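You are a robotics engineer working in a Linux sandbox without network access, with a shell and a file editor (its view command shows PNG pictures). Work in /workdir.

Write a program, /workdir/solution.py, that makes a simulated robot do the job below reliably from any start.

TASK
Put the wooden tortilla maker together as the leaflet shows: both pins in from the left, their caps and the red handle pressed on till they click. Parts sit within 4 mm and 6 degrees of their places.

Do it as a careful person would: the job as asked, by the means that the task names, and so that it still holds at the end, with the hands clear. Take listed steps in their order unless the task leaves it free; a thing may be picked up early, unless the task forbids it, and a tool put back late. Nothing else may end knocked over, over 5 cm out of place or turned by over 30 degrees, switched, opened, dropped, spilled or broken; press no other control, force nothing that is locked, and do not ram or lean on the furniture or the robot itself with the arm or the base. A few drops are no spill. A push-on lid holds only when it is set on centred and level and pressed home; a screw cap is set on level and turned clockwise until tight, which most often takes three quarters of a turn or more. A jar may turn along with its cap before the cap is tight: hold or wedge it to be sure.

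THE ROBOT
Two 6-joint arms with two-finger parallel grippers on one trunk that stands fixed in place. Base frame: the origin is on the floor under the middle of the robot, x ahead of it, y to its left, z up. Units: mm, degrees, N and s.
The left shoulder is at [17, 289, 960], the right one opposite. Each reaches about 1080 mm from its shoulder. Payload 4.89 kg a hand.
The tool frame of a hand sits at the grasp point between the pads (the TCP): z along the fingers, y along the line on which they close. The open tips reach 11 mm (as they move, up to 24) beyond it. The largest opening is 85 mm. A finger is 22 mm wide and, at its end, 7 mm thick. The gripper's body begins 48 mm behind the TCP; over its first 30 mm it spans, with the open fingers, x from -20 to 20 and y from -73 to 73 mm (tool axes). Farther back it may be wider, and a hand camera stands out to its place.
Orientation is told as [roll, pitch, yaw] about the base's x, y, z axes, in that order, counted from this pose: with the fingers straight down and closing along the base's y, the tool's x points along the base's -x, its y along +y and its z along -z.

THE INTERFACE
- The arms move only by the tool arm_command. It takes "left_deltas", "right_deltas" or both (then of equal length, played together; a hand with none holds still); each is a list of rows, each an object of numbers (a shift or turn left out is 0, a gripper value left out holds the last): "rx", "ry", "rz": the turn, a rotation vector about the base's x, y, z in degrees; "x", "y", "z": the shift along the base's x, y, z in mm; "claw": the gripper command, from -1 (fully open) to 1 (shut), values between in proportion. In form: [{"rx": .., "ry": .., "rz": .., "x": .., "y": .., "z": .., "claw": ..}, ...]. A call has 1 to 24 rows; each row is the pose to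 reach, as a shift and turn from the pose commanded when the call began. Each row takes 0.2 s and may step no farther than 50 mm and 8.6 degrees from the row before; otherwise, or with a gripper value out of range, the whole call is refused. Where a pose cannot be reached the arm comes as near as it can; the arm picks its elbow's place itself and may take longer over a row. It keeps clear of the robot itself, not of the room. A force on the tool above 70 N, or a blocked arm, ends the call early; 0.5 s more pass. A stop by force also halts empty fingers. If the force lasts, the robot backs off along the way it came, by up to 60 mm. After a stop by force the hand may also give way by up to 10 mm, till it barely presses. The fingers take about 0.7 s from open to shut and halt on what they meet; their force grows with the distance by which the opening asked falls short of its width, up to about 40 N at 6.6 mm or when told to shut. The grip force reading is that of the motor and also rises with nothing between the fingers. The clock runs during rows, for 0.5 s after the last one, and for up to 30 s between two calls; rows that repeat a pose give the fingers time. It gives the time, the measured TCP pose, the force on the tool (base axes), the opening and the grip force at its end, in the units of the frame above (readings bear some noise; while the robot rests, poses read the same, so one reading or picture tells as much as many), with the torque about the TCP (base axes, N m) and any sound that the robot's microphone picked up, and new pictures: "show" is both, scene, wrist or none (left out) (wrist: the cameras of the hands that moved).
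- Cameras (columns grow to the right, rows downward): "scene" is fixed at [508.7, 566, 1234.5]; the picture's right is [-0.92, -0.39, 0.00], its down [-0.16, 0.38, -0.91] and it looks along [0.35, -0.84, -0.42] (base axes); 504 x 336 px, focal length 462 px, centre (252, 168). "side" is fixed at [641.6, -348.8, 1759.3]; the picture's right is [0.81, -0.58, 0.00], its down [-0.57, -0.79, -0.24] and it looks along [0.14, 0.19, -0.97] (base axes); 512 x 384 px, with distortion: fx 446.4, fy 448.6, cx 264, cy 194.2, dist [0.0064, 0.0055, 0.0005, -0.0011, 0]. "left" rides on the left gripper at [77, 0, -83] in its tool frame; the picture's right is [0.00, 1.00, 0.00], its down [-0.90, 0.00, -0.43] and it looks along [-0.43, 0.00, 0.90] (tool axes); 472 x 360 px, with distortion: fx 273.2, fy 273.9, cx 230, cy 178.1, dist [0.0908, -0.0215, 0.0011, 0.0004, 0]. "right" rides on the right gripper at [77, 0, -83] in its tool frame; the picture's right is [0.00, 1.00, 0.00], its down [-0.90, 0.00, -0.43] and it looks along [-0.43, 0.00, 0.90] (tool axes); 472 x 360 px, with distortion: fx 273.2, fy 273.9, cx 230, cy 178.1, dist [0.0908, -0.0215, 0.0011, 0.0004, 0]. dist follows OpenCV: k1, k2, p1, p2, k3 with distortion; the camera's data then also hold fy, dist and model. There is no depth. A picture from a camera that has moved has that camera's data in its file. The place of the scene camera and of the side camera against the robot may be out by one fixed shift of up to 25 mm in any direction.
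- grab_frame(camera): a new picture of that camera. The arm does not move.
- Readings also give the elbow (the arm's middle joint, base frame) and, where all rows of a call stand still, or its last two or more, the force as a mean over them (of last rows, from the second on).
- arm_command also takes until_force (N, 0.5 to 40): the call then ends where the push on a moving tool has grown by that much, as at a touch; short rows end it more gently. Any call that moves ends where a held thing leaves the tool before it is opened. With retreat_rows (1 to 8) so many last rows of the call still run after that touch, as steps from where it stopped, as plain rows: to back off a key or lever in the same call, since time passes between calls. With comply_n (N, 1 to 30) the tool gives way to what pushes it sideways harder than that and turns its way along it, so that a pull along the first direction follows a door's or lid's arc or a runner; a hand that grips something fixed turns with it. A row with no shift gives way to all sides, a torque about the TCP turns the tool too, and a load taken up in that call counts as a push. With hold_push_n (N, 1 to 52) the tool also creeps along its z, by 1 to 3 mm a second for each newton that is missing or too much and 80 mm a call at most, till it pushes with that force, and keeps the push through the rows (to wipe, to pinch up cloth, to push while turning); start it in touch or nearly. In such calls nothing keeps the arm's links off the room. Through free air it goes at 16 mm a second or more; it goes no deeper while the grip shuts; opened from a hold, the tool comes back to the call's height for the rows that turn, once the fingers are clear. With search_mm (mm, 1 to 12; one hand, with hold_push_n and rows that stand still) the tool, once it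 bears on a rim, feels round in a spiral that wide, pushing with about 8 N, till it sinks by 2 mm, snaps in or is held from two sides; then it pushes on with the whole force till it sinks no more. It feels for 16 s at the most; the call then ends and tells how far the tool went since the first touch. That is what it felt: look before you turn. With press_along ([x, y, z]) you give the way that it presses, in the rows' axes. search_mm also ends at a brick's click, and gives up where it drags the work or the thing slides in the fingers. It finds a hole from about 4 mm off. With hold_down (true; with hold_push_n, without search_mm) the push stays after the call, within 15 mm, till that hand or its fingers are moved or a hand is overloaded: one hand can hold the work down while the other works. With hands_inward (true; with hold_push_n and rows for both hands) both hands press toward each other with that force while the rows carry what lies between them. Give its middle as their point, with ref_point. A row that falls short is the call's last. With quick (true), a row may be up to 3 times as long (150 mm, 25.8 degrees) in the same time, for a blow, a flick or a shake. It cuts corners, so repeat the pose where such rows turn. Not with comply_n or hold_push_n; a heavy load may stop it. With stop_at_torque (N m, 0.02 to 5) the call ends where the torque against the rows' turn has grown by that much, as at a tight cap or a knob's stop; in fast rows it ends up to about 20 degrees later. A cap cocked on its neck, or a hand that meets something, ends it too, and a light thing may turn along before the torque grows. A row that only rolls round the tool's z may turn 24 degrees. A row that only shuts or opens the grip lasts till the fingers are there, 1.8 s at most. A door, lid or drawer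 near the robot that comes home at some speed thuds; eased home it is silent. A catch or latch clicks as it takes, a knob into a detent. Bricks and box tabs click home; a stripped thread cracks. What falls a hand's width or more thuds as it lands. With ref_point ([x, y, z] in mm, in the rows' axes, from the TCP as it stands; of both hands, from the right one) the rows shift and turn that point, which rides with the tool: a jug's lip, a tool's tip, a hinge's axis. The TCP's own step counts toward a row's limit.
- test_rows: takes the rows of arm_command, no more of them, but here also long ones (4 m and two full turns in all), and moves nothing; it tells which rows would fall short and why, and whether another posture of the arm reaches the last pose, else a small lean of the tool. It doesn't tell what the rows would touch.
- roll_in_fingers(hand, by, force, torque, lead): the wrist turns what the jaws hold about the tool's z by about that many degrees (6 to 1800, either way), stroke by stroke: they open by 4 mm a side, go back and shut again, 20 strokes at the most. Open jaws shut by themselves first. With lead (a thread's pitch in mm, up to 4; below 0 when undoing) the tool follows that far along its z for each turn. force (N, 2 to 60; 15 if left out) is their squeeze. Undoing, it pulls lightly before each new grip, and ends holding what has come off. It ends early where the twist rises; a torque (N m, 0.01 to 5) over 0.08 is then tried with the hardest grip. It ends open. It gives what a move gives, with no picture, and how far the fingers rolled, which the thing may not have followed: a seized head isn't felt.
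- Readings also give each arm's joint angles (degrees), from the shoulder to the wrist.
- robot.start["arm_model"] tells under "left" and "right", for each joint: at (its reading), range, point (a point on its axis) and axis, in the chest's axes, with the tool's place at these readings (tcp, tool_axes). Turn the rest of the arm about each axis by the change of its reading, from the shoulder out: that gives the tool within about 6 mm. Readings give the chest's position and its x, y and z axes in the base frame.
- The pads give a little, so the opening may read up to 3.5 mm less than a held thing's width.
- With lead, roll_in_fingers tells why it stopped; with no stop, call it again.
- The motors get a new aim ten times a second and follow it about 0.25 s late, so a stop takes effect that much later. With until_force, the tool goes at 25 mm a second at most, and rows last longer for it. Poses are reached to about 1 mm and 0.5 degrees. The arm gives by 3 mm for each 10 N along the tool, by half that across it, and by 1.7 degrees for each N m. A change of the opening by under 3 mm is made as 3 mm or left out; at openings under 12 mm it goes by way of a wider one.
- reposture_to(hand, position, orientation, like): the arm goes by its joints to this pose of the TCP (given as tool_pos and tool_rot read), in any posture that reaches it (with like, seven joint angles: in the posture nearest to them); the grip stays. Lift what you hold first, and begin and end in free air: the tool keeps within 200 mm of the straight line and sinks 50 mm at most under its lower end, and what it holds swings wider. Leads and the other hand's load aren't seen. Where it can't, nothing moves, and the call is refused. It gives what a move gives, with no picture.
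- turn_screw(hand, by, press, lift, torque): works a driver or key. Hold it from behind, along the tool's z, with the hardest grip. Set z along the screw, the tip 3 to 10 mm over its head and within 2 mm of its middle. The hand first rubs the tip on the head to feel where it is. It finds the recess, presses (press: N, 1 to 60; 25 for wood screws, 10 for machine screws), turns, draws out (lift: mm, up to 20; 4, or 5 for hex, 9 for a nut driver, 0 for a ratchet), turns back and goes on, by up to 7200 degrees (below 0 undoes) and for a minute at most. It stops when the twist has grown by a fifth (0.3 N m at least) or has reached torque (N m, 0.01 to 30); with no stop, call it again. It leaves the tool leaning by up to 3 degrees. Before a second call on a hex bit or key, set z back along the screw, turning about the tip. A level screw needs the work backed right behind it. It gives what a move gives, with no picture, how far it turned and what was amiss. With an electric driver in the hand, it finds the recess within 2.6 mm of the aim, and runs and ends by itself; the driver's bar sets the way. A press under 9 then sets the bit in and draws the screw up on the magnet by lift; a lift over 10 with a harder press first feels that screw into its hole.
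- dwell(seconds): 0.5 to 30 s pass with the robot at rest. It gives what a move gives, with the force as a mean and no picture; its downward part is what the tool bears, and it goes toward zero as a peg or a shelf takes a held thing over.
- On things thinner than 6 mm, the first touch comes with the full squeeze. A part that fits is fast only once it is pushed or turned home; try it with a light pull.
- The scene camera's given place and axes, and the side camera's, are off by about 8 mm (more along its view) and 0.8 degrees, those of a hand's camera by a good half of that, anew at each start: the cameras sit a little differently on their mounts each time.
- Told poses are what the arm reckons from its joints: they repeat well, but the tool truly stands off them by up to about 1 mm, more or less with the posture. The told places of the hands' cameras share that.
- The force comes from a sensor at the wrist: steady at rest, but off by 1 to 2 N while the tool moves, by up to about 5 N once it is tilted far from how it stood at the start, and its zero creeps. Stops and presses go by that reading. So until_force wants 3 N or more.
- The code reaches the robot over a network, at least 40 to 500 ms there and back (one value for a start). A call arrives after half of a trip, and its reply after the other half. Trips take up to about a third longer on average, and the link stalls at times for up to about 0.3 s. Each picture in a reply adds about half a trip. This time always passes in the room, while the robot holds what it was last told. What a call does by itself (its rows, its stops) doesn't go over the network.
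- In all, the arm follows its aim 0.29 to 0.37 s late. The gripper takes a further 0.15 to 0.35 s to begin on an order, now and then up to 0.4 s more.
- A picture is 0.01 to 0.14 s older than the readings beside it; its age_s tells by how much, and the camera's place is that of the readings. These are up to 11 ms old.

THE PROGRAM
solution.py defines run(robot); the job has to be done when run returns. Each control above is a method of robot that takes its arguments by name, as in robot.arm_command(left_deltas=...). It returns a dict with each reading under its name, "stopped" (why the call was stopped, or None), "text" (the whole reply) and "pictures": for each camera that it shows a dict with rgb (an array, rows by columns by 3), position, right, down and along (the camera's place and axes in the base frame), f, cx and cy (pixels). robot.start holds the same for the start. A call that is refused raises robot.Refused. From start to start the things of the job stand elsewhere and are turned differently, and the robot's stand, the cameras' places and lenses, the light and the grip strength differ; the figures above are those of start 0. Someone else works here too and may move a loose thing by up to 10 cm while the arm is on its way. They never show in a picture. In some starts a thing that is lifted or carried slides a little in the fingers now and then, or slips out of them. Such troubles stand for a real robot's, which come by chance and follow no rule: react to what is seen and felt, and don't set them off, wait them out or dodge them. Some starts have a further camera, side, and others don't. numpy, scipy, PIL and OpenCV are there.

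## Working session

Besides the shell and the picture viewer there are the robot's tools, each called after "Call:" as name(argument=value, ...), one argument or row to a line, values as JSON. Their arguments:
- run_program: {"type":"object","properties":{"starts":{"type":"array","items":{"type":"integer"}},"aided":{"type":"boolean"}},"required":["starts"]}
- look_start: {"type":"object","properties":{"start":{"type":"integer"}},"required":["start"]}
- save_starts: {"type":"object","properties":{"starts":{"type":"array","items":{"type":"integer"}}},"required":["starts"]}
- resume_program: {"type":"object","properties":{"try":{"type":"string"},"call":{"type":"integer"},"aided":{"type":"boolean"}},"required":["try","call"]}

Start 0 reads:
time_s: 0.0
left_tool_pos: [547.6, 119.8, 1034.8]
left_tool_rot: [0.0, 0.0, 0.0]
left_force: [0.0, 0.0, 0.0]
left_ft_torque: [0.0, 0.0, 0.0]
left_gripper_width: 85.1
left_grip_force: 0.0
left_joint angles: [18.1, 10.6, 0.0, 94.4, 105.0, 90.0, 18.1]
left_elbow: [132.0, 389.0, 1377.9]
right_tool_pos: [483.7, -453.0, 997.8]
right_tool_rot: [0.0, 0.0, 0.0]
right_force: [0.0, 0.0, 0.0]
right_ft_torque: [0.0, 0.0, 0.0]
right_gripper_width: 85.1
right_grip_force: 0.0
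right_joint angles: [-22.8, -8.5, 0.0, 119.5, 111.0, 90.0, -22.8]
right_elbow: [5.2, -388.9, 1380.0]
chest position: [-0.1, -0.0, 960.0]
chest axes: [[1.0, 0.0, 0.0], [0.0, 1.0, 0.0], [0.0, 0.0, 1.0]]
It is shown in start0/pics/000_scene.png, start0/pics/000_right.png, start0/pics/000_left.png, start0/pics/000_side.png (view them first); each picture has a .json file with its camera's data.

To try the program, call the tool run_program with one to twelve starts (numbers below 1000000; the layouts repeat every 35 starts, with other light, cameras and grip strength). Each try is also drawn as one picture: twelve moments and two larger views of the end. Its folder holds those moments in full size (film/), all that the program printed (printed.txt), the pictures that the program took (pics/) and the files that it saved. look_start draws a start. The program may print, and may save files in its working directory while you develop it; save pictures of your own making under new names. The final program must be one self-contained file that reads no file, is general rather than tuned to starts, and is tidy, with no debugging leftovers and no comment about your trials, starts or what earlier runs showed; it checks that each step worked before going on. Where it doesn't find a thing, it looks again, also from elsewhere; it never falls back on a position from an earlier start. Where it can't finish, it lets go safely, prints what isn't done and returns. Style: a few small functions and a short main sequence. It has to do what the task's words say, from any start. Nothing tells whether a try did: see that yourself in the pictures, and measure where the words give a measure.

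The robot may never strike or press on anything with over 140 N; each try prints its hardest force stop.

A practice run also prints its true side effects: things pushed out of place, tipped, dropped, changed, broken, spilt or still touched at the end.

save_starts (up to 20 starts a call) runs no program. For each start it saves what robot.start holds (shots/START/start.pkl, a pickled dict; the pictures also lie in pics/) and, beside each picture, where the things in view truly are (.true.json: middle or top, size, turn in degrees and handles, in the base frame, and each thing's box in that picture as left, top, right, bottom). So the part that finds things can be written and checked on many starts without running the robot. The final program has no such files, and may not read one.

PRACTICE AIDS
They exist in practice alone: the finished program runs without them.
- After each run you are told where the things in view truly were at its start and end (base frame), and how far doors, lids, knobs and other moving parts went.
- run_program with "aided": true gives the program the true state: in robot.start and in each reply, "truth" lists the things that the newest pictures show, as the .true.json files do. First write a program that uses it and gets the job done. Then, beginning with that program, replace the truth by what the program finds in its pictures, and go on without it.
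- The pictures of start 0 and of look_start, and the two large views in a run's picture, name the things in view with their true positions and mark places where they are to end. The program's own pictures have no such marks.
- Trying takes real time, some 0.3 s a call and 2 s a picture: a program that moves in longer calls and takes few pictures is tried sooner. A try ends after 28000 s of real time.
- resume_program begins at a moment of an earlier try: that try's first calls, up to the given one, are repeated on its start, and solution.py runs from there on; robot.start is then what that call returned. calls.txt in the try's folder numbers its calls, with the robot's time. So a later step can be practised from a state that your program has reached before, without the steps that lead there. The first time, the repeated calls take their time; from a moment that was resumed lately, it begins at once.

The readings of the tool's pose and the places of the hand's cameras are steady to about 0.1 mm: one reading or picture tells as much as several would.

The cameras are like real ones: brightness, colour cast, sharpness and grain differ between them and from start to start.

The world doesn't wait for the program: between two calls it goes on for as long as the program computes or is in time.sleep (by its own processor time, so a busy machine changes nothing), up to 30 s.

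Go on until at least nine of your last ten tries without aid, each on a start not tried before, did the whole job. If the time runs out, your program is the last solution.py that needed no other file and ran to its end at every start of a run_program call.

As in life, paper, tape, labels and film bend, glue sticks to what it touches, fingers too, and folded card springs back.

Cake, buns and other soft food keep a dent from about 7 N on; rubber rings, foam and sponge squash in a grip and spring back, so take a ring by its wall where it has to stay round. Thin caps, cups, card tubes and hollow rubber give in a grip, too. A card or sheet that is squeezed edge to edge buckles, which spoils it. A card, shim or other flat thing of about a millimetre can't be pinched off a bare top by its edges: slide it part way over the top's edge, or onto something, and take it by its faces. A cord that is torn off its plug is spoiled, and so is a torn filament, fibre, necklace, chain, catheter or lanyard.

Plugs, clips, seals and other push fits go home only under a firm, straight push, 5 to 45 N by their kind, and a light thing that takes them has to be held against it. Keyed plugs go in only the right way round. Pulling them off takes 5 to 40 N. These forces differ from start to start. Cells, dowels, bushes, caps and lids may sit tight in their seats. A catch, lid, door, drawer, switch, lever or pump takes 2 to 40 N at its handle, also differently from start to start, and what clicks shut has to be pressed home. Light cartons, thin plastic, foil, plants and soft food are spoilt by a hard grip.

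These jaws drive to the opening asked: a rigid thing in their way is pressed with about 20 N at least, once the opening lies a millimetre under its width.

```bash
cd /workdir; ls -laR . | head -50; cat start0/pics/*.json; nproc; python3 -c "import cv2,scipy,numpy;print(cv2.__version__,scipy.__version__,numpy.__version__)"
```

```text
.:
total 16
drwxr-xr-x  4 agent agent 4096 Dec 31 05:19 .
drwxr-xr-x 22 root  root  4096 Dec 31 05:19 ..
drwxr-xr-x  2 agent agent 4096 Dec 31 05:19 pics
drwxr-xr-x  3 agent agent 4096 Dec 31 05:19 start0

./pics:
total 8
drwxr-xr-x 2 agent agent 4096 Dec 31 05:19 .
drwxr-xr-x 4 agent agent 4096 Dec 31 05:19 ..

./start0:
total 12
drwxr-xr-x 3 agent agent 4096 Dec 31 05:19 .
drwxr-xr-x 4 agent agent 4096 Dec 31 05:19 ..
drwxr-xr-x 2 agent agent 4096 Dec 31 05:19 pics

./start0/pics:
total 1000
drwxr-xr-x 2 agent agent   4096 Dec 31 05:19 .
drwxr-xr-x 3 agent agent   4096 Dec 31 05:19 ..
-rw-r--r-- 1 agent agent    269 Jan  1  1970 000_left.json
-rw-r--r-- 1 agent agent 194441 Jan  1  1970 000_left.png
-rw-r--r-- 1 agent agent    271 Jan  1  1970 000_right.json
-rw-r--r-- 1 agent agent 237765 Jan  1  1970 000_right.png
-rw-r--r-- 1 agent agent    197 Jan  1  1970 000_scene.json
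-rw-r--r-- 1 agent agent 257492 Jan  1  1970 000_scene.png
-rw-r--r-- 1 agent agent    275 Jan  1  1970 000_side.json
-rw-r--r-- 1 agent agent 303018 Jan  1  1970 000_side.png
{"position": [470.6, 120.0, 1118.3], "right": [0.0002, 1.0, 0.0001], "down": [0.903, -0.0002, 0.4296], "along": [0.4296, 0.0001, -0.903], "f": 273.2, "cx": 230.0, "cy": 178.1, "fy": 273.9, "dist": [0.0908, -0.0215, 0.0011, 0.0004, 0], "model": "radial", "age_s": 0.046}{"position": [406.7, -452.5, 1080.7], "right": [0.0003, 1.0, -0.0001], "down": [0.903, -0.0002, 0.4297], "along": [0.4297, -0.0002, -0.903], "f": 273.2, "cx": 230.0, "cy": 178.1, "fy": 273.9, "dist": [0.0908, -0.0215, 0.0011, 0.0004, 0], "model": "radial", "age_s": 0.03}{"position": [508.7, 566.0, 1234.5], "right": [-0.9219, -0.3875, 0.0], "down": [-0.1617, 0.3847, -0.9087], "along": [0.3521, -0.8378, -0.4173], "f": 461.6, "cx": 252.0, "cy": 168.0, "age_s": 0.042}{"position": [641.6, -348.8, 1759.3], "right": [0.8117, -0.5841, 0.0], "down": [-0.5671, -0.7881, -0.2395], "along": [0.1399, 0.1944, -0.9709], "f": 446.4, "cx": 264.0, "cy": 194.2, "fy": 448.6, "dist": [0.0064, 0.0055, 0.0005, -0.0011, 0], "model": "radial", "age_s": 0.087}2
4.12.0 1.16.1 2.3.5
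```

View /workdir/start0/pics/000_scene.png

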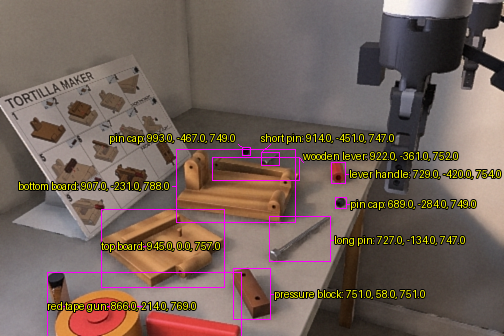

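View /workdir/start0/pics/000_right.png

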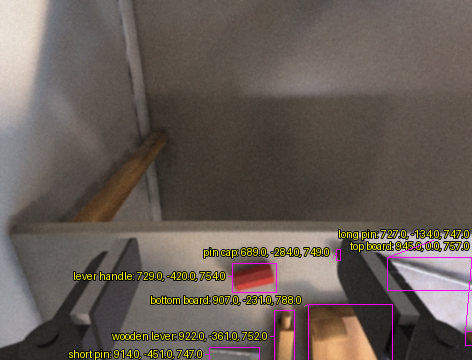

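View /workdir/start0/pics/000_left.png

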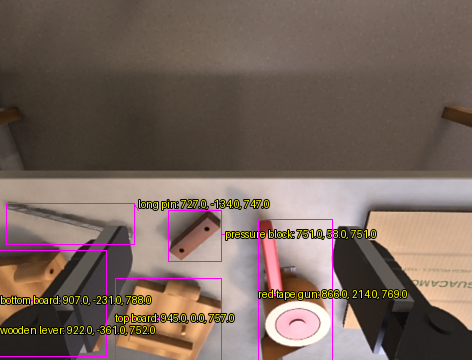

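View /workdir/start0/pics/000_side.png

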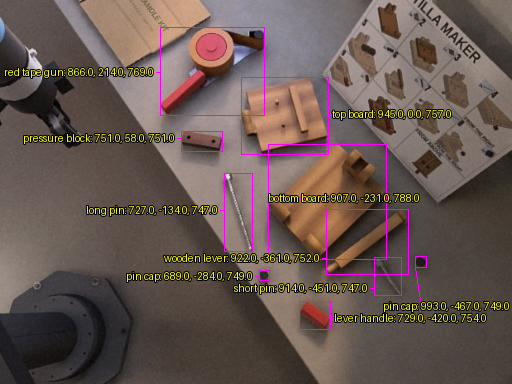

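Call:
save_starts(
  starts=[0,1,2,3,4,5,6,7,8,9,10,11,12,13,14,15,16,17,18,19],
)

```text
shots/0: start.pkl, pics/000_scene.true.json, pics/000_right.true.json, pics/000_left.true.json, pics/000_side.true.json
shots/1: start.pkl, pics/000_scene.true.json, pics/000_right.true.json, pics/000_left.true.json, pics/000_side.true.json
shots/2: start.pkl, pics/000_scene.true.json, pics/000_right.true.json, pics/000_left.true.json, pics/000_side.true.json
shots/3: start.pkl, pics/000_scene.true.json, pics/000_right.true.json, pics/000_left.true.json, pics/000_side.true.json
shots/4: start.pkl, pics/000_scene.true.json, pics/000_right.true.json, pics/000_left.true.json, pics/000_side.true.json
shots/5: start.pkl, pics/000_scene.true.json, pics/000_right.true.json, pics/000_left.true.json, pics/000_side.true.json
shots/6: start.pkl, pics/000_scene.true.json, pics/000_right.true.json, pics/000_left.true.json, pics/000_side.true.json
shots/7: start.pkl, pics/000_scene.true.json, pics/000_right.true.json, pics/000_left.true.json, pics/000_side.true.json
shots/8: start.pkl, pics/000_scene.true.json, pics/000_right.true.json, pics/000_left.true.json, pics/000_side.true.json
shots/9: start.pkl, pics/000_scene.true.json, pics/000_right.true.json, pics/000_left.true.json, pics/000_side.true.json
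shots/10: start.pkl, pics/000_scene.true.json, pics/000_right.true.json, pics/000_left.true.json, pics/000_side.true.json
shots/11: start.pkl, pics/000_scene.true.json, pics/000_right.true.json, pics/000_left.true.json, pics/000_side.true.json
shots/12: start.pkl, pics/000_scene.true.json, pics/000_right.true.json, pics/000_left.true.json, pics/000_side.true.json
shots/13: start.pkl, pics/000_scene.true.json, pics/000_right.true.json, pics/000_left.true.json, pics/000_side.true.json
shots/14: start.pkl, pics/000_scene.true.json, pics/000_right.true.json, pics/000_left.true.json, pics/000_side.true.json
shots/15: start.pkl, pics/000_scene.true.json, pics/000_right.true.json, pics/000_left.true.json, pics/000_side.true.json
shots/16: start.pkl, pics/000_scene.true.json, pics/000_right.true.json, pics/000_left.true.json, pics/000_side.true.json
shots/17: start.pkl, pics/000_scene.true.json, pics/000_right.true.json, pics/000_left.true.json, pics/000_side.true.json
shots/18: start.pkl, pics/000_scene.true.json, pics/000_right.true.json, pics/000_left.true.json, pics/000_side.true.json
shots/19: start.pkl, pics/000_scene.true.json, pics/000_right.true.json, pics/000_left.true.json, pics/000_side.true.json
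```

Call:
look_start(
  start=1,
)

```text
time_s: 0.0
left_tool_pos: [473.6, 22.2, 1100.7]
left_tool_rot: [0.0, 0.0, -0.1]
left_force: [0.0, 0.0, 0.0]
left_ft_torque: [0.0, 0.0, 0.0]
left_gripper_width: 85.1
left_grip_force: 0.0
left_joint angles: [30.4, 9.1, 0.0, 86.3, 95.4, 90.0, 30.3]
left_elbow: [115.1, 380.1, 1380.0]
right_tool_pos: [583.8, -475.9, 1012.2]
right_tool_rot: [0.0, 0.0, -0.1]
right_force: [0.0, 0.0, 0.0]
right_ft_torque: [0.0, 0.0, 0.0]
right_gripper_width: 85.1
right_grip_force: 0.0
right_joint angles: [-20.8, 5.3, 0.0, 103.9, 109.2, 90.0, -20.8]
right_elbow: [99.0, -428.1, 1383.1]
chest position: [0.1, -0.1, 960.1]
chest axes: [[1.0, -0.0004, 0.0], [0.0004, 1.0, 0.0], [0.0, 0.0, 1.0]]
pictures: runs/002_start1/pics/000_scene.png, runs/002_start1/pics/000_right.png, runs/002_start1/pics/000_left.png, runs/002_start1/pics/000_side.png
```

Call:
save_starts(
  starts=[20,21,22,23,24,25,26,27,28,29,30,31,32,33,34],
)

```text
shots/20: start.pkl, pics/000_scene.true.json, pics/000_right.true.json, pics/000_left.true.json, pics/000_side.true.json
shots/21: start.pkl, pics/000_scene.true.json, pics/000_right.true.json, pics/000_left.true.json, pics/000_side.true.json
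shots/22: start.pkl, pics/000_scene.true.json, pics/000_right.true.json, pics/000_left.true.json, pics/000_side.true.json
shots/23: start.pkl, pics/000_scene.true.json, pics/000_right.true.json, pics/000_left.true.json, pics/000_side.true.json
shots/24: start.pkl, pics/000_scene.true.json, pics/000_right.true.json, pics/000_left.true.json, pics/000_side.true.json
shots/25: start.pkl, pics/000_scene.true.json, pics/000_right.true.json, pics/000_left.true.json, pics/000_side.true.json
shots/26: start.pkl, pics/000_scene.true.json, pics/000_right.true.json, pics/000_left.true.json, pics/000_side.true.json
shots/27: start.pkl, pics/000_scene.true.json, pics/000_right.true.json, pics/000_left.true.json, pics/000_side.true.json
shots/28: start.pkl, pics/000_scene.true.json, pics/000_right.true.json, pics/000_left.true.json, pics/000_side.true.json
shots/29: start.pkl, pics/000_scene.true.json, pics/000_right.true.json, pics/000_left.true.json, pics/000_side.true.json
shots/30: start.pkl, pics/000_scene.true.json, pics/000_right.true.json, pics/000_left.true.json, pics/000_side.true.json
shots/31: start.pkl, pics/000_scene.true.json, pics/000_right.true.json, pics/000_left.true.json, pics/000_side.true.json
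shots/32: start.pkl, pics/000_scene.true.json, pics/000_right.true.json, pics/000_left.true.json, pics/000_side.true.json
shots/33: start.pkl, pics/000_scene.true.json, pics/000_right.true.json, pics/000_left.true.json, pics/000_side.true.json
shots/34: start.pkl, pics/000_scene.true.json, pics/000_right.true.json, pics/000_left.true.json, pics/000_side.true.json
```

```bash
cd /workdir; ls shots/0 shots/0/pics; for f in shots/0/pics/*.true.json; do echo $f; cat $f; echo; done; python3 -c "
import pickle
s=pickle.load(open('shots/0/start.pkl','rb'))
for k,v in s.items():
    if k!='pictures': print(k,repr(v))
for k,v in s['pictures'].items(): print(k,{a:b for a,b in v.items() if a!='rgb'})
"
```

```text
shots/0:
pics
start.pkl

shots/0/pics:
000_left.json
000_left.png
000_left.true.json
000_right.json
000_right.png
000_right.true.json
000_scene.json
000_scene.png
000_scene.true.json
000_side.json
000_side.png
000_side.true.json
shots/0/pics/000_left.true.json
{"time_s": 0.0, "things": [{"name": "bottom board", "centre": [907.0, -231.0, 788.0], "size": [160.0, 226.0, 95.0], "yaw": -82.0, "tilt": 0, "foot_top_z": [740.0, 835.0], "box": [-21, 250, 106, 356]}, {"name": "top board", "centre": [945.0, 0.0, 757.0], "size": [160.0, 189.0, 35.0], "yaw": -111.0, "tilt": 0, "foot_top_z": [740.0, 775.0], "box": [115, 278, 221, 364]}, {"name": "pressure block", "centre": [751.0, 58.0, 751.0], "size": [92.0, 28.0, 23.0], "yaw": -45.0, "tilt": 0, "foot_top_z": [740.0, 763.0], "box": [168, 210, 221, 261]}, {"name": "wooden lever", "centre": [922.0, -361.0, 752.0], "size": [24.0, 24.0, 224.0], "yaw": -90.0, "tilt": 90, "foot_top_z": [740.0, 764.0], "box": [-20, 318, -12, 333]}, {"name": "long pin", "centre": [727.0, -134.0, 747.0], "size": [18.0, 18.0, 186.0], "yaw": 73.0, "tilt": 92,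 "foot_top_z": [735.0, 758.0], "box": [6, 203, 134, 244]}, {"name": "short pin", "centre": [914.0, -451.0, 747.0], "size": [18.0, 18.0, 90.0], "yaw": 87.0, "tilt": 94, "foot_top_z": [735.0, 759.0]}, {"name": "pin cap", "centre": [689.0, -284.0, 749.0], "size": [18.0, 18.0, 17.0], "yaw": 159.0, "tilt": 90, "foot_top_z": [740.0, 758.0]}, {"name": "pin cap", "centre": [993.0, -467.0, 749.0], "size": [18.0, 18.0, 17.0], "yaw": -175.0, "tilt": 90, "foot_top_z": [740.0, 758.0]}, {"name": "lever handle", "centre": [729.0, -420.0, 754.0], "size": [28.0, 28.0, 62.0], "yaw": -163.0, "tilt": 90, "foot_top_z": [740.0, 768.0]}, {"name": "red tape gun", "centre": [866.0, 214.0, 769.0], "size": [307.0, 125.0, 58.0], "yaw": 10.0, "tilt": 0, "foot_top_z": [740.0, 798.0], "handles": [[777.0, 181.0, 769.0]], "box": [258, 219, 332, 364]}]}
shots/0/pics/000_right.true.json
{"time_s": 0.0, "things": [{"name": "bottom board", "centre": [907.0, -231.0, 788.0], "size": [160.0, 226.0, 95.0], "yaw": -82.0, "tilt": 0, "foot_top_z": [740.0, 835.0], "box": [308, 304, 392, 366]}, {"name": "top board", "centre": [945.0, 0.0, 757.0], "size": [160.0, 189.0, 35.0], "yaw": -111.0, "tilt": 0, "foot_top_z": [740.0, 775.0], "box": [465, 331, 481, 345]}, {"name": "pressure block", "centre": [751.0, 58.0, 751.0], "size": [92.0, 28.0, 23.0], "yaw": -45.0, "tilt": 0, "foot_top_z": [740.0, 763.0]}, {"name": "wooden lever", "centre": [922.0, -361.0, 752.0], "size": [24.0, 24.0, 224.0], "yaw": -90.0, "tilt": 90, "foot_top_z": [740.0, 764.0], "box": [274, 310, 294, 363]}, {"name": "long pin", "centre": [727.0, -134.0, 747.0], "size": [18.0, 18.0, 186.0], "yaw": 73.0, "tilt": 92, "foot_top_z": [735.0, 758.0], "box": [387, 257, 479, 290]}, {"name": "short pin", "centre": [914.0, -451.0, 747.0], "size": [18.0, 18.0, 90.0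], "yaw": 87.0, "tilt": 94, "foot_top_z": [735.0, 759.0], "box": [209, 347, 259, 361]}, {"name": "pin cap", "centre": [689.0, -284.0, 749.0], "size": [18.0, 18.0, 17.0], "yaw": 159.0, "tilt": 90, "foot_top_z": [740.0, 758.0], "box": [336, 249, 340, 260]}, {"name": "pin cap", "centre": [993.0, -467.0, 749.0], "size": [18.0, 18.0, 17.0], "yaw": -175.0, "tilt": 90, "foot_top_z": [740.0, 758.0]}, {"name": "lever handle", "centre": [729.0, -420.0, 754.0], "size": [28.0, 28.0, 62.0], "yaw": -163.0, "tilt": 90, "foot_top_z": [740.0, 768.0], "box": [232, 263, 276, 292]}, {"name": "red tape gun", "centre": [866.0, 214.0, 769.0], "size": [307.0, 125.0, 58.0], "yaw": 10.0, "tilt": 0, "foot_top_z": [740.0, 798.0], "handles": [[777.0, 181.0, 769.0]]}]}
shots/0/pics/000_scene.true.json
{"time_s": 0.0, "things": [{"name": "bottom board", "centre": [907.0, -231.0, 788.0], "size": [160.0, 226.0, 95.0], "yaw": -82.0, "tilt": 0, "foot_top_z": [740.0, 835.0], "box": [176, 149, 295, 222]}, {"name": "top board", "centre": [945.0, 0.0, 757.0], "size": [160.0, 189.0, 35.0], "yaw": -111.0, "tilt": 0, "foot_top_z": [740.0, 775.0], "box": [101, 209, 224, 287]}, {"name": "pressure block", "centre": [751.0, 58.0, 751.0], "size": [92.0, 28.0, 23.0], "yaw": -45.0, "tilt": 0, "foot_top_z": [740.0, 763.0], "box": [233, 268, 270, 319]}, {"name": "wooden lever", "centre": [922.0, -361.0, 752.0], "size": [24.0, 24.0, 224.0], "yaw": -90.0, "tilt": 90, "foot_top_z": [740.0, 764.0], "box": [212, 157, 299, 180]}, {"name": "long pin", "centre": [727.0, -134.0, 747.0], "size": [18.0, 18.0, 186.0], "yaw": 73.0, "tilt": 92, "foot_top_z": [735.0, 758.0], "box": [269, 216, 330, 261]}, {"name": "short pin", "centre": [914.0, -451.0, 747.0], "size": [18.0, 18.0, 90.0], "yaw": 87.0, "tilt": 94, "foot_top_z": [735.0, 759.0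], "box": [261, 152, 279, 165]}, {"name": "pin cap", "centre": [689.0, -284.0, 749.0], "size": [18.0, 18.0, 17.0], "yaw": 159.0, "tilt": 90, "foot_top_z": [740.0, 758.0], "box": [335, 197, 346, 208]}, {"name": "pin cap", "centre": [993.0, -467.0, 749.0], "size": [18.0, 18.0, 17.0], "yaw": -175.0, "tilt": 90, "foot_top_z": [740.0, 758.0], "box": [242, 147, 250, 155]}, {"name": "lever handle", "centre": [729.0, -420.0, 754.0], "size": [28.0, 28.0, 62.0], "yaw": -163.0, "tilt": 90, "foot_top_z": [740.0, 768.0], "box": [331, 162, 345, 183]}, {"name": "red tape gun", "centre": [866.0, 214.0, 769.0], "size": [307.0, 125.0, 58.0], "yaw": 10.0, "tilt": 0, "foot_top_z": [740.0, 798.0], "handles": [[777.0, 181.0, 769.0]], "box": [47, 272, 241, 336]}]}
shots/0/pics/000_side.true.json
{"time_s": 0.0, "things": [{"name": "bottom board", "centre": [907.0, -231.0, 788.0], "size": [160.0, 226.0, 95.0], "yaw": -82.0, "tilt": 0, "foot_top_z": [740.0, 835.0], "box": [268, 144, 386, 259]}, {"name": "top board", "centre": [945.0, 0.0, 757.0], "size": [160.0, 189.0, 35.0], "yaw": -111.0, "tilt": 0, "foot_top_z": [740.0, 775.0], "box": [241, 77, 328, 154]}, {"name": "pressure block", "centre": [751.0, 58.0, 751.0], "size": [92.0, 28.0, 23.0], "yaw": -45.0, "tilt": 0, "foot_top_z": [740.0, 763.0], "box": [181, 131, 222, 151]}, {"name": "wooden lever", "centre": [922.0, -361.0, 752.0], "size": [24.0, 24.0, 224.0], "yaw": -90.0, "tilt": 90, "foot_top_z": [740.0, 764.0], "box": [326, 209, 408, 274]}, {"name": "long pin", "centre": [727.0, -134.0, 747.0], "size": [18.0, 18.0, 186.0], "yaw": 73.0, "tilt": 92, "foot_top_z": [735.0, 758.0], "box": [224, 173, 252, 251]}, {"name": "short pin", "centre": [914.0, -451.0, 747.0], "size": [18.0, 18.0, 90.0], "yaw": 87.0, "tilt": 94, "foot_top_z": [735.0, 759.0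], "box": [374, 257, 401, 295]}, {"name": "pin cap", "centre": [689.0, -284.0, 749.0], "size": [18.0, 18.0, 17.0], "yaw": 159.0, "tilt": 90, "foot_top_z": [740.0, 758.0], "box": [259, 270, 269, 280]}, {"name": "pin cap", "centre": [993.0, -467.0, 749.0], "size": [18.0, 18.0, 17.0], "yaw": -175.0, "tilt": 90, "foot_top_z": [740.0, 758.0], "box": [415, 256, 426, 267]}, {"name": "lever handle", "centre": [729.0, -420.0, 754.0], "size": [28.0, 28.0, 62.0], "yaw": -163.0, "tilt": 90, "foot_top_z": [740.0, 768.0], "box": [299, 301, 330, 329]}, {"name": "red tape gun", "centre": [866.0, 214.0, 769.0], "size": [307.0, 125.0, 58.0], "yaw": 10.0, "tilt": 0, "foot_top_z": [740.0, 798.0], "handles": [[777.0, 181.0, 769.0]], "box": [160, 27, 264, 115]}]}
stopped None
text 'time_s: 0.0\nleft_tool_pos: [547.6, 119.8, 1034.8]\nleft_tool_rot: [0.0, 0.0, 0.0]\nleft_force: [0.0, 0.0, 0.0]\nleft_ft_torque: [0.0, 0.0, 0.0]\nleft_gripper_width: 85.1\nleft_grip_force: 0.0\nleft_joint angles: [18.1, 10.6, 0.0, 94.4, 105.0, 90.0, 18.1]\nleft_elbow: [132.0, 389.0, 1377.9]\nright_tool_pos: [483.7, -453.0, 997.8]\nright_tool_rot: [0.0, 0.0, 0.0]\nright_force: [0.0, 0.0, 0.0]\nright_ft_torque: [0.0, 0.0, 0.0]\nright_gripper_width: 85.1\nright_grip_force: 0.0\nright_joint angles: [-22.8, -8.5, 0.0, 119.5, 111.0, 90.0, -22.8]\nright_elbow: [5.2, -388.9, 1380.0]\nchest position: [-0.1, -0.0, 960.0]\nchest axes: [[1.0, 0.0, 0.0], [0.0, 1.0, 0.0], [0.0, 0.0, 1.0]]'
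time_s 0.0
left_tool_pos [547.6, 119.8, 1034.8]
left_tool_rot [0.0, 0.0, 0.0]
left_force [0.0, 0.0, 0.0]
left_ft_torque [0.0, 0.0, 0.0]
left_gripper_width 85.1
left_grip_force 0.0
left_joint angles [18.1, 10.6, 0.0, 94.4, 105.0, 90.0, 18.1]
left_elbow [132.0, 389.0, 1377.9]
right_tool_pos [483.7, -453.0, 997.8]
right_tool_rot [0.0, 0.0, 0.0]
right_force [0.0, 0.0, 0.0]
right_ft_torque [0.0, 0.0, 0.0]
right_gripper_width 85.1
right_grip_force 0.0
right_joint angles [-22.8, -8.5, 0.0, 119.5, 111.0, 90.0, -22.8]
right_elbow [5.2, -388.9, 1380.0]
chest position [-0.1, -0.0, 960.0]
chest axes [[1.0, 0.0, 0.0], [0.0, 1.0, 0.0], [0.0, 0.0, 1.0]]
arm_model {'left': {'at': [18.1, 10.57, 0.0, 94.37, 104.97, 89.98, 18.11], 'range': [[-170.0, 170.0], [-95.0, 112.0], [0.0, 0.0], [2.0, 164.0], [-66.0, 273.0], [-170.0, 170.0], [-175.0, 175.0]], 'point': [[60.0, 420.0, 0.0], [17.1, 288.8, 0.0], [17.1, 288.8, 0.0], [132.0, 389.1, 417.8], [491.9, 271.4, 316.7], [452.5, 150.7, 316.7], [547.6, 119.6, 216.7]], 'axis': [[0.0, 0.0, -1.0], [0.3107, 0.9505, 0.0], [0.0, 0.0, 0.0], [0.3107, 0.9505, 0.0], [-0.3107, -0.9505, 0.0], [0.9505, -0.3107, 0.0003], [-0.0002, 0.0003, 1.0]], 'slides': [False, False, False, False, False, False, False], 'tcp': [547.6, 119.6, 74.6], 'tool_axes': [[-1.0, 0.0, -0.0002], [0.0, 1.0, -0.0003], [0.0002, -0.0003, -1.0]]}, 'right': {'at': [-22.83, -8.48, 0.0, 119.48, 111.01, 90.02, -22.81], 'range': [[-170.0, 170.0], [-95.0, 112.0], [0.0, 0.0], [2.0, 164.0], [-66.0, 273.0], [-170.0, 170.0], [-175.0, 175.0]], 'point': [[60.0, -420.0, 0.0], [113.6, -292.8, 0.0], [113.6, -292.8, 0.0], [5.0, -389.2, 420.4], [342.3, -531.2, 279.8], [391.5, -414.2, 279.9], [483.7, -453.0, 179.9]], 'axis': [[0.0, 0.0, 1.0], [0.388, 0.9216, 0.0], [0.0, 0.0, 0.0], [0.388, 0.9216, 0.0], [-0.388,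 -0.9216, 0.0], [-0.9216, 0.388, -0.0002], [0.0, -0.0004, -1.0]], 'slides': [False, False, False, False, False, False, False], 'tcp': [483.7, -453.1, 37.8], 'tool_axes': [[-1.0, 0.0003, 0.0], [0.0003, 1.0, -0.0004], [0.0, -0.0004, -1.0]]}}
scene {'position': array([ 508.7,  566. , 1234.5]), 'right': array([-0.9219, -0.3875,  0.    ]), 'down': array([-0.1617,  0.3847, -0.9087]), 'along': array([ 0.3521, -0.8378, -0.4173]), 'f': 461.6, 'cx': 252.0, 'cy': 168.0, 'age_s': 0.042}
right {'position': array([ 406.7, -452.5, 1080.7]), 'right': array([ 3.e-04,  1.e+00, -1.e-04]), 'down': array([ 9.030e-01, -2.000e-04,  4.297e-01]), 'along': array([ 4.297e-01, -2.000e-04, -9.030e-01]), 'f': 273.2, 'cx': 230.0, 'cy': 178.1, 'fy': 273.9, 'dist': array([ 0.0908, -0.0215,  0.0011,  0.0004,  0.    ]), 'model': 'radial', 'age_s': 0.03}
left {'position': array([ 470.6,  120. , 1118.3]), 'right': array([2.e-04, 1.e+00, 1.e-04]), 'down': array([ 9.030e-01, -2.000e-04,  4.296e-01]), 'along': array([ 4.296e-01,  1.000e-04, -9.030e-01]), 'f': 273.2, 'cx': 230.0, 'cy': 178.1, 'fy': 273.9, 'dist': array([ 0.0908, -0.0215,  0.0011,  0.0004,  0.    ]), 'model': 'radial', 'age_s': 0.046}
side {'position': array([ 641.6, -348.8, 1759.3]), 'right': array([ 0.8117, -0.5841,  0.    ]), 'down': array([-0.5671, -0.7881, -0.2395]), 'along': array([ 0.1399,  0.1944, -0.9709]), 'f': 446.4, 'cx': 264.0, 'cy': 194.2, 'fy': 448.6, 'dist': array([ 0.0064,  0.0055,  0.0005, -0.0011,  0.    ]), 'model': 'radial', 'age_s': 0.087}
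```

```bash
cd /workdir; mkdir -p tmp; cat > tmp/ov.py <<'E'
import pickle,json,glob,numpy as np,cv2
from PIL import Image
for s in range(35):
    st=pickle.load(open(f'shots/{s}/start.pkl','rb'))
    th={}
    t=json.load(open(f'shots/{s}/pics/000_scene.true.json'))['things']
    print('==',s,list(st['pictures']),st['left_tool_pos'],st['right_tool_pos'],st['chest position'],st['pictures']['scene']['position'],st['pictures']['scene']['rgb'].shape,st['pictures']['left']['rgb'].shape,st['pictures']['left']['f'])
    for x in t: print('   ',x['name'],x['centre'],x['size'],x['yaw'],x['tilt'],x['foot_top_z'])
E
python3 tmp/ov.py
```

```text
== 0 ['scene', 'right', 'left', 'side'] [547.6, 119.8, 1034.8] [483.7, -453.0, 997.8] [-0.1, -0.0, 960.0] [ 508.7  566.  1234.5] (336, 504, 3) (360, 472, 3) 273.2
    bottom board [907.0, -231.0, 788.0] [160.0, 226.0, 95.0] -82.0 0 [740.0, 835.0]
    top board [945.0, 0.0, 757.0] [160.0, 189.0, 35.0] -111.0 0 [740.0, 775.0]
    pressure block [751.0, 58.0, 751.0] [92.0, 28.0, 23.0] -45.0 0 [740.0, 763.0]
    wooden lever [922.0, -361.0, 752.0] [24.0, 24.0, 224.0] -90.0 90 [740.0, 764.0]
    long pin [727.0, -134.0, 747.0] [18.0, 18.0, 186.0] 73.0 92 [735.0, 758.0]
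    short pin [914.0, -451.0, 747.0] [18.0, 18.0, 90.0] 87.0 94 [735.0, 759.0]
    pin cap [689.0, -284.0, 749.0] [18.0, 18.0, 17.0] 159.0 90 [740.0, 758.0]
    pin cap [993.0, -467.0, 749.0] [18.0, 18.0, 17.0] -175.0 90 [740.0, 758.0]
    lever handle [729.0, -420.0, 754.0] [28.0, 28.0, 62.0] -163.0 90 [740.0, 768.0]
    red tape gun [866.0, 214.0, 769.0] [307.0, 125.0, 58.0] 10.0 0 [740.0, 798.0]
== 1 ['scene', 'right', 'left', 'side'] [473.6, 22.2, 1100.7] [583.8, -475.9, 1012.2] [0.1, -0.1, 960.1] [ 272.3  400.2 1225.2] (336, 504, 3) (360, 472, 3) 273.2
    bottom board [935.0, -229.0, 788.0] [160.0, 226.0, 95.0] -86.0 0 [740.0, 835.0]
    top board [936.0, -1.0, 757.0] [160.0, 189.0, 35.0] -173.0 0 [740.0, 775.0]
    pressure block [751.0, -33.0, 751.0] [92.0, 28.0, 23.0] -12.0 0 [740.0, 763.0]
    wooden lever [908.0, -352.0, 752.0] [24.0, 24.0, 224.0] -92.0 90 [740.0, 764.0]
    long pin [718.0, -200.0, 747.0] [18.0, 18.0, 186.0] 103.0 92 [735.0, 758.0]
    short pin [936.0, -474.0, 747.0] [18.0, 18.0, 90.0] 122.0 94 [735.0, 759.0]
    pin cap [689.0, -322.0, 749.0] [18.0, 18.0, 17.0] -175.0 90 [740.0, 758.0]
    pin cap [853.0, -477.0, 749.0] [18.0, 18.0, 17.0] -163.0 90 [740.0, 758.0]
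    lever handle [746.0, -418.0, 754.0] [28.0, 28.0, 62.0] -174.0 90 [740.0, 768.0]
== 2 ['scene', 'right', 'left', 'side'] [551.1, 102.4, 1080.4] [475.5, -388.6, 1099.4] [0.0, 0.1, 960.1] [ 545.3  945.1 1156. ] (336, 504, 3) (360, 472, 3) 273.2
    bottom board [931.0, -197.0, 788.0] [160.0, 226.0, 95.0] -97.0 0 [740.0, 835.0]
    top board [984.0, -1.0, 757.0] [160.0, 189.0, 35.0] 91.0 0 [740.0, 775.0]
    pressure block [807.0, -2.0, 751.0] [92.0, 28.0, 23.0] 2.0 0 [740.0, 763.0]
    wooden lever [881.0, -346.0, 752.0] [24.0, 24.0, 224.0] -97.0 90 [740.0, 764.0]
    long pin [751.0, -130.0, 747.0] [18.0, 18.0, 186.0] 91.0 92 [735.0, 758.0]
    short pin [960.0, -451.0, 747.0] [18.0, 18.0, 90.0] 128.0 94 [735.0, 759.0]
    pin cap [730.0, -355.0, 749.0] [18.0, 18.0, 17.0] 144.0 90 [740.0, 758.0]
    pin cap [832.0, -421.0, 749.0] [18.0, 18.0, 17.0] -162.0 90 [740.0, 758.0]
    lever handle [730.0, -462.0, 754.0] [28.0, 28.0, 62.0] 158.0 90 [740.0, 768.0]
== 3 ['scene', 'right', 'left', 'side'] [555.5, 76.3, 1029.7] [554.0, -453.4, 1036.2] [0.0, 0.0, 959.9] [ 416.3  516.8 1130.7] (336, 504, 3) (360, 472, 3) 273.2
    bottom board [945.0, -212.0, 788.0] [160.0, 226.0, 95.0] -101.0 0 [740.0, 835.0]
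    top board [986.0, -5.0, 757.0] [160.0, 189.0, 35.0] 89.0 0 [740.0, 775.0]
    pressure block [782.0, 6.0, 751.0] [92.0, 28.0, 23.0] -102.0 0 [740.0, 763.0]
    wooden lever [891.0, -380.0, 752.0] [24.0, 24.0, 224.0] -88.0 90 [740.0, 764.0]
    long pin [757.0, -188.0, 747.0] [18.0, 18.0, 186.0] 103.0 92 [735.0, 758.0]
    short pin [1060.0, -391.0, 747.0] [18.0, 18.0, 90.0] 51.0 94 [735.0, 759.0]
    pin cap [722.0, -337.0, 749.0] [18.0, 18.0, 17.0] 162.0 90 [740.0, 758.0]
    pin cap [952.0, -483.0, 749.0] [18.0, 18.0, 17.0] -179.0 90 [740.0, 758.0]
    lever handle [696.0, -427.0, 754.0] [28.0, 28.0, 62.0] 159.0 90 [740.0, 768.0]
    red tape gun [866.0, 214.0, 769.0] [307.0, 125.0, 58.0] 10.0 0 [740.0, 798.0]
== 4 ['scene', 'right', 'left', 'side'] [635.6, 12.8, 994.2] [518.7, -445.3, 1041.2] [-0.1, 0.2, 959.9] [ 300.1  529.  1059.3] (336, 504, 3) (360, 472, 3) 273.2
    bottom board [924.0, -231.0, 788.0] [160.0, 226.0, 95.0] -98.0 0 [740.0, 835.0]
    top board [985.0, -3.0, 757.0] [160.0, 189.0, 35.0] 165.0 0 [740.0, 775.0]
    pressure block [785.0, -42.0, 751.0] [92.0, 28.0, 23.0] -162.0 0 [740.0, 763.0]
    wooden lever [949.0, -361.0, 752.0] [24.0, 24.0, 224.0] -90.0 90 [740.0, 764.0]
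    long pin [681.0, -106.0, 747.0] [18.0, 18.0, 186.0] 90.0 92 [735.0, 758.0]
    short pin [942.0, -493.0, 747.0] [18.0, 18.0, 90.0] 62.0 94 [735.0, 759.0]
    pin cap [728.0, -419.0, 749.0] [18.0, 18.0, 17.0] -173.0 90 [740.0, 758.0]
    pin cap [793.0, -456.0, 749.0] [18.0, 18.0, 17.0] 146.0 90 [740.0, 758.0]
    lever handle [872.0, -512.0, 754.0] [28.0, 28.0, 62.0] 172.0 90 [740.0, 768.0]
    red tape gun [866.0, 214.0, 769.0] [307.0, 125.0, 58.0] 10.0 0 [740.0, 798.0]
== 5 ['scene', 'right', 'left', 'side'] [474.3, 5.6, 1100.7] [549.3, -490.6, 1019.8] [0.1, -0.0, 960.0] [ 261.5  373.6 1232.7] (336, 504, 3) (360, 472, 3) 273.2
    bottom board [819.0, -270.0, 788.0] [160.0, 226.0, 95.0] -87.0 0 [740.0, 835.0]
    top board [902.0, -54.0, 757.0] [160.0, 189.0, 35.0] -171.0 0 [740.0, 775.0]
    pressure block [708.0, -49.0, 751.0] [92.0, 28.0, 23.0] 176.0 0 [740.0, 763.0]
    wooden lever [845.0, -387.0, 752.0] [24.0, 24.0, 224.0] -90.0 90 [740.0, 764.0]
    long pin [662.0, -219.0, 747.0] [18.0, 18.0, 186.0] 95.0 92 [735.0, 758.0]
    short pin [993.0, -496.0, 747.0] [18.0, 18.0, 90.0] 70.0 94 [735.0, 759.0]
    pin cap [705.0, -399.0, 749.0] [18.0, 18.0, 17.0] 179.0 90 [740.0, 758.0]
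    pin cap [799.0, -466.0, 749.0] [18.0, 18.0, 17.0] -176.0 90 [740.0, 758.0]
    lever handle [838.0, -582.0, 754.0] [28.0, 28.0, 62.0] 155.0 90 [740.0, 768.0]
== 6 ['scene', 'right', 'left', 'side'] [551.6, 98.7, 1032.2] [622.2, -471.5, 1029.1] [-0.0, -0.1, 959.9] [ 546.9 -343.7 1747. ] (336, 504, 3) (360, 472, 3) 273.2
    bottom board [893.0, -232.0, 788.0] [160.0, 226.0, 95.0] -82.0 0 [740.0, 835.0]
    top board [964.0, -6.0, 757.0] [160.0, 189.0, 35.0] -83.0 0 [740.0, 775.0]
    pressure block [813.0, -21.0, 751.0] [92.0, 28.0, 23.0] 83.0 0 [740.0, 763.0]
    wooden lever [921.0, -363.0, 752.0] [24.0, 24.0, 224.0] -92.0 90 [740.0, 764.0]
    long pin [733.0, -207.0, 747.0] [18.0, 18.0, 186.0] 84.0 92 [735.0, 758.0]
    short pin [963.0, -488.0, 747.0] [18.0, 18.0, 90.0] 79.0 94 [735.0, 759.0]
    pin cap [794.0, -408.0, 749.0] [18.0, 18.0, 17.0] 171.0 90 [740.0, 758.0]
    pin cap [894.0, -409.0, 749.0] [18.0, 18.0, 17.0] -176.0 90 [740.0, 758.0]
    lever handle [839.0, -523.0, 754.0] [28.0, 28.0, 62.0] 146.0 90 [740.0, 768.0]
    red tape gun [866.0, 214.0, 769.0] [307.0, 125.0, 58.0] 10.0 0 [740.0, 798.0]
== 7 ['scene', 'right', 'left', 'side'] [555.6, 73.1, 1076.7] [490.4, -376.5, 1094.0] [-0.1, -0.0, 959.9] [ 691.5  595.2 1281.5] (336, 504, 3) (360, 472, 3) 273.2
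    bottom board [893.0, -211.0, 788.0] [160.0, 226.0, 95.0] -76.0 0 [740.0, 835.0]
    top board [1011.0, 8.0, 757.0] [160.0, 189.0, 35.0] 180.0 0 [740.0, 775.0]
    pressure block [741.0, -5.0, 751.0] [92.0, 28.0, 23.0] 32.0 0 [740.0, 763.0]
    wooden lever [931.0, -357.0, 752.0] [24.0, 24.0, 224.0] -84.0 90 [740.0, 764.0]
    long pin [701.0, -179.0, 747.0] [18.0, 18.0, 186.0] 82.0 92 [735.0, 758.0]
    short pin [961.0, -447.0, 747.0] [18.0, 18.0, 90.0] 99.0 94 [735.0, 759.0]
    pin cap [689.0, -311.0, 749.0] [18.0, 18.0, 17.0] 171.0 90 [740.0, 758.0]
    pin cap [764.0, -376.0, 749.0] [18.0, 18.0, 17.0] -173.0 90 [740.0, 758.0]
    lever handle [797.0, -480.0, 754.0] [28.0, 28.0, 62.0] 172.0 90 [740.0, 768.0]
== 8 ['scene', 'right', 'left', 'side'] [592.2, 75.6, 1017.7] [492.8, -472.0, 1038.2] [0.1, -0.0, 960.2] [ 527.5  561.4 1227.5] (336, 504, 3) (360, 472, 3) 273.2
    bottom board [849.0, -210.0, 788.0] [160.0, 226.0, 95.0] -103.0 0 [740.0, 835.0]
    top board [831.0, 13.0, 757.0] [160.0, 189.0, 35.0] -98.0 0 [740.0, 775.0]
    pressure block [652.0, 63.0, 751.0] [92.0, 28.0, 23.0] 82.0 0 [740.0, 763.0]
    wooden lever [875.0, -362.0, 752.0] [24.0, 24.0, 224.0] -101.0 90 [740.0, 764.0]
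    long pin [657.0, -139.0, 747.0] [18.0, 18.0, 186.0] 77.0 92 [735.0, 758.0]
    short pin [906.0, -488.0, 747.0] [18.0, 18.0, 90.0] 101.0 94 [735.0, 759.0]
    pin cap [677.0, -344.0, 749.0] [18.0, 18.0, 17.0] -175.0 90 [740.0, 758.0]
    pin cap [745.0, -470.0, 749.0] [18.0, 18.0, 17.0] 180.0 90 [740.0, 758.0]
    lever handle [700.0, -411.0, 754.0] [28.0, 28.0, 62.0] -149.0 90 [740.0, 768.0]
    red tape gun [816.0, 214.0, 769.0] [307.0, 125.0, 58.0] 10.0 0 [740.0, 798.0]Traceback (most recent call last):
  File "/workdir/tmp/ov.py", line 8, in <module>
    for x in t: print('   ',x['name'],x['centre'],x['size'],x['yaw'],x['tilt'],x['foot_top_z'])
                                                  ~^^^^^^^^
KeyError: 'size'
```

```bash
cd /workdir; python3 -c "
from PIL import Image
for k in range(3):
    W=Image.new('RGB',(4*504,3*340))
    for i in range(12):
        s=k*12+i
        if s<35: W.paste(Image.open(f'shots/{s}/pics/000_scene.png'),((i%4)*504,(i//4)*340))
    W.save(f'tmp/scenes{k}.png')
"
```

```text
(no output)
```

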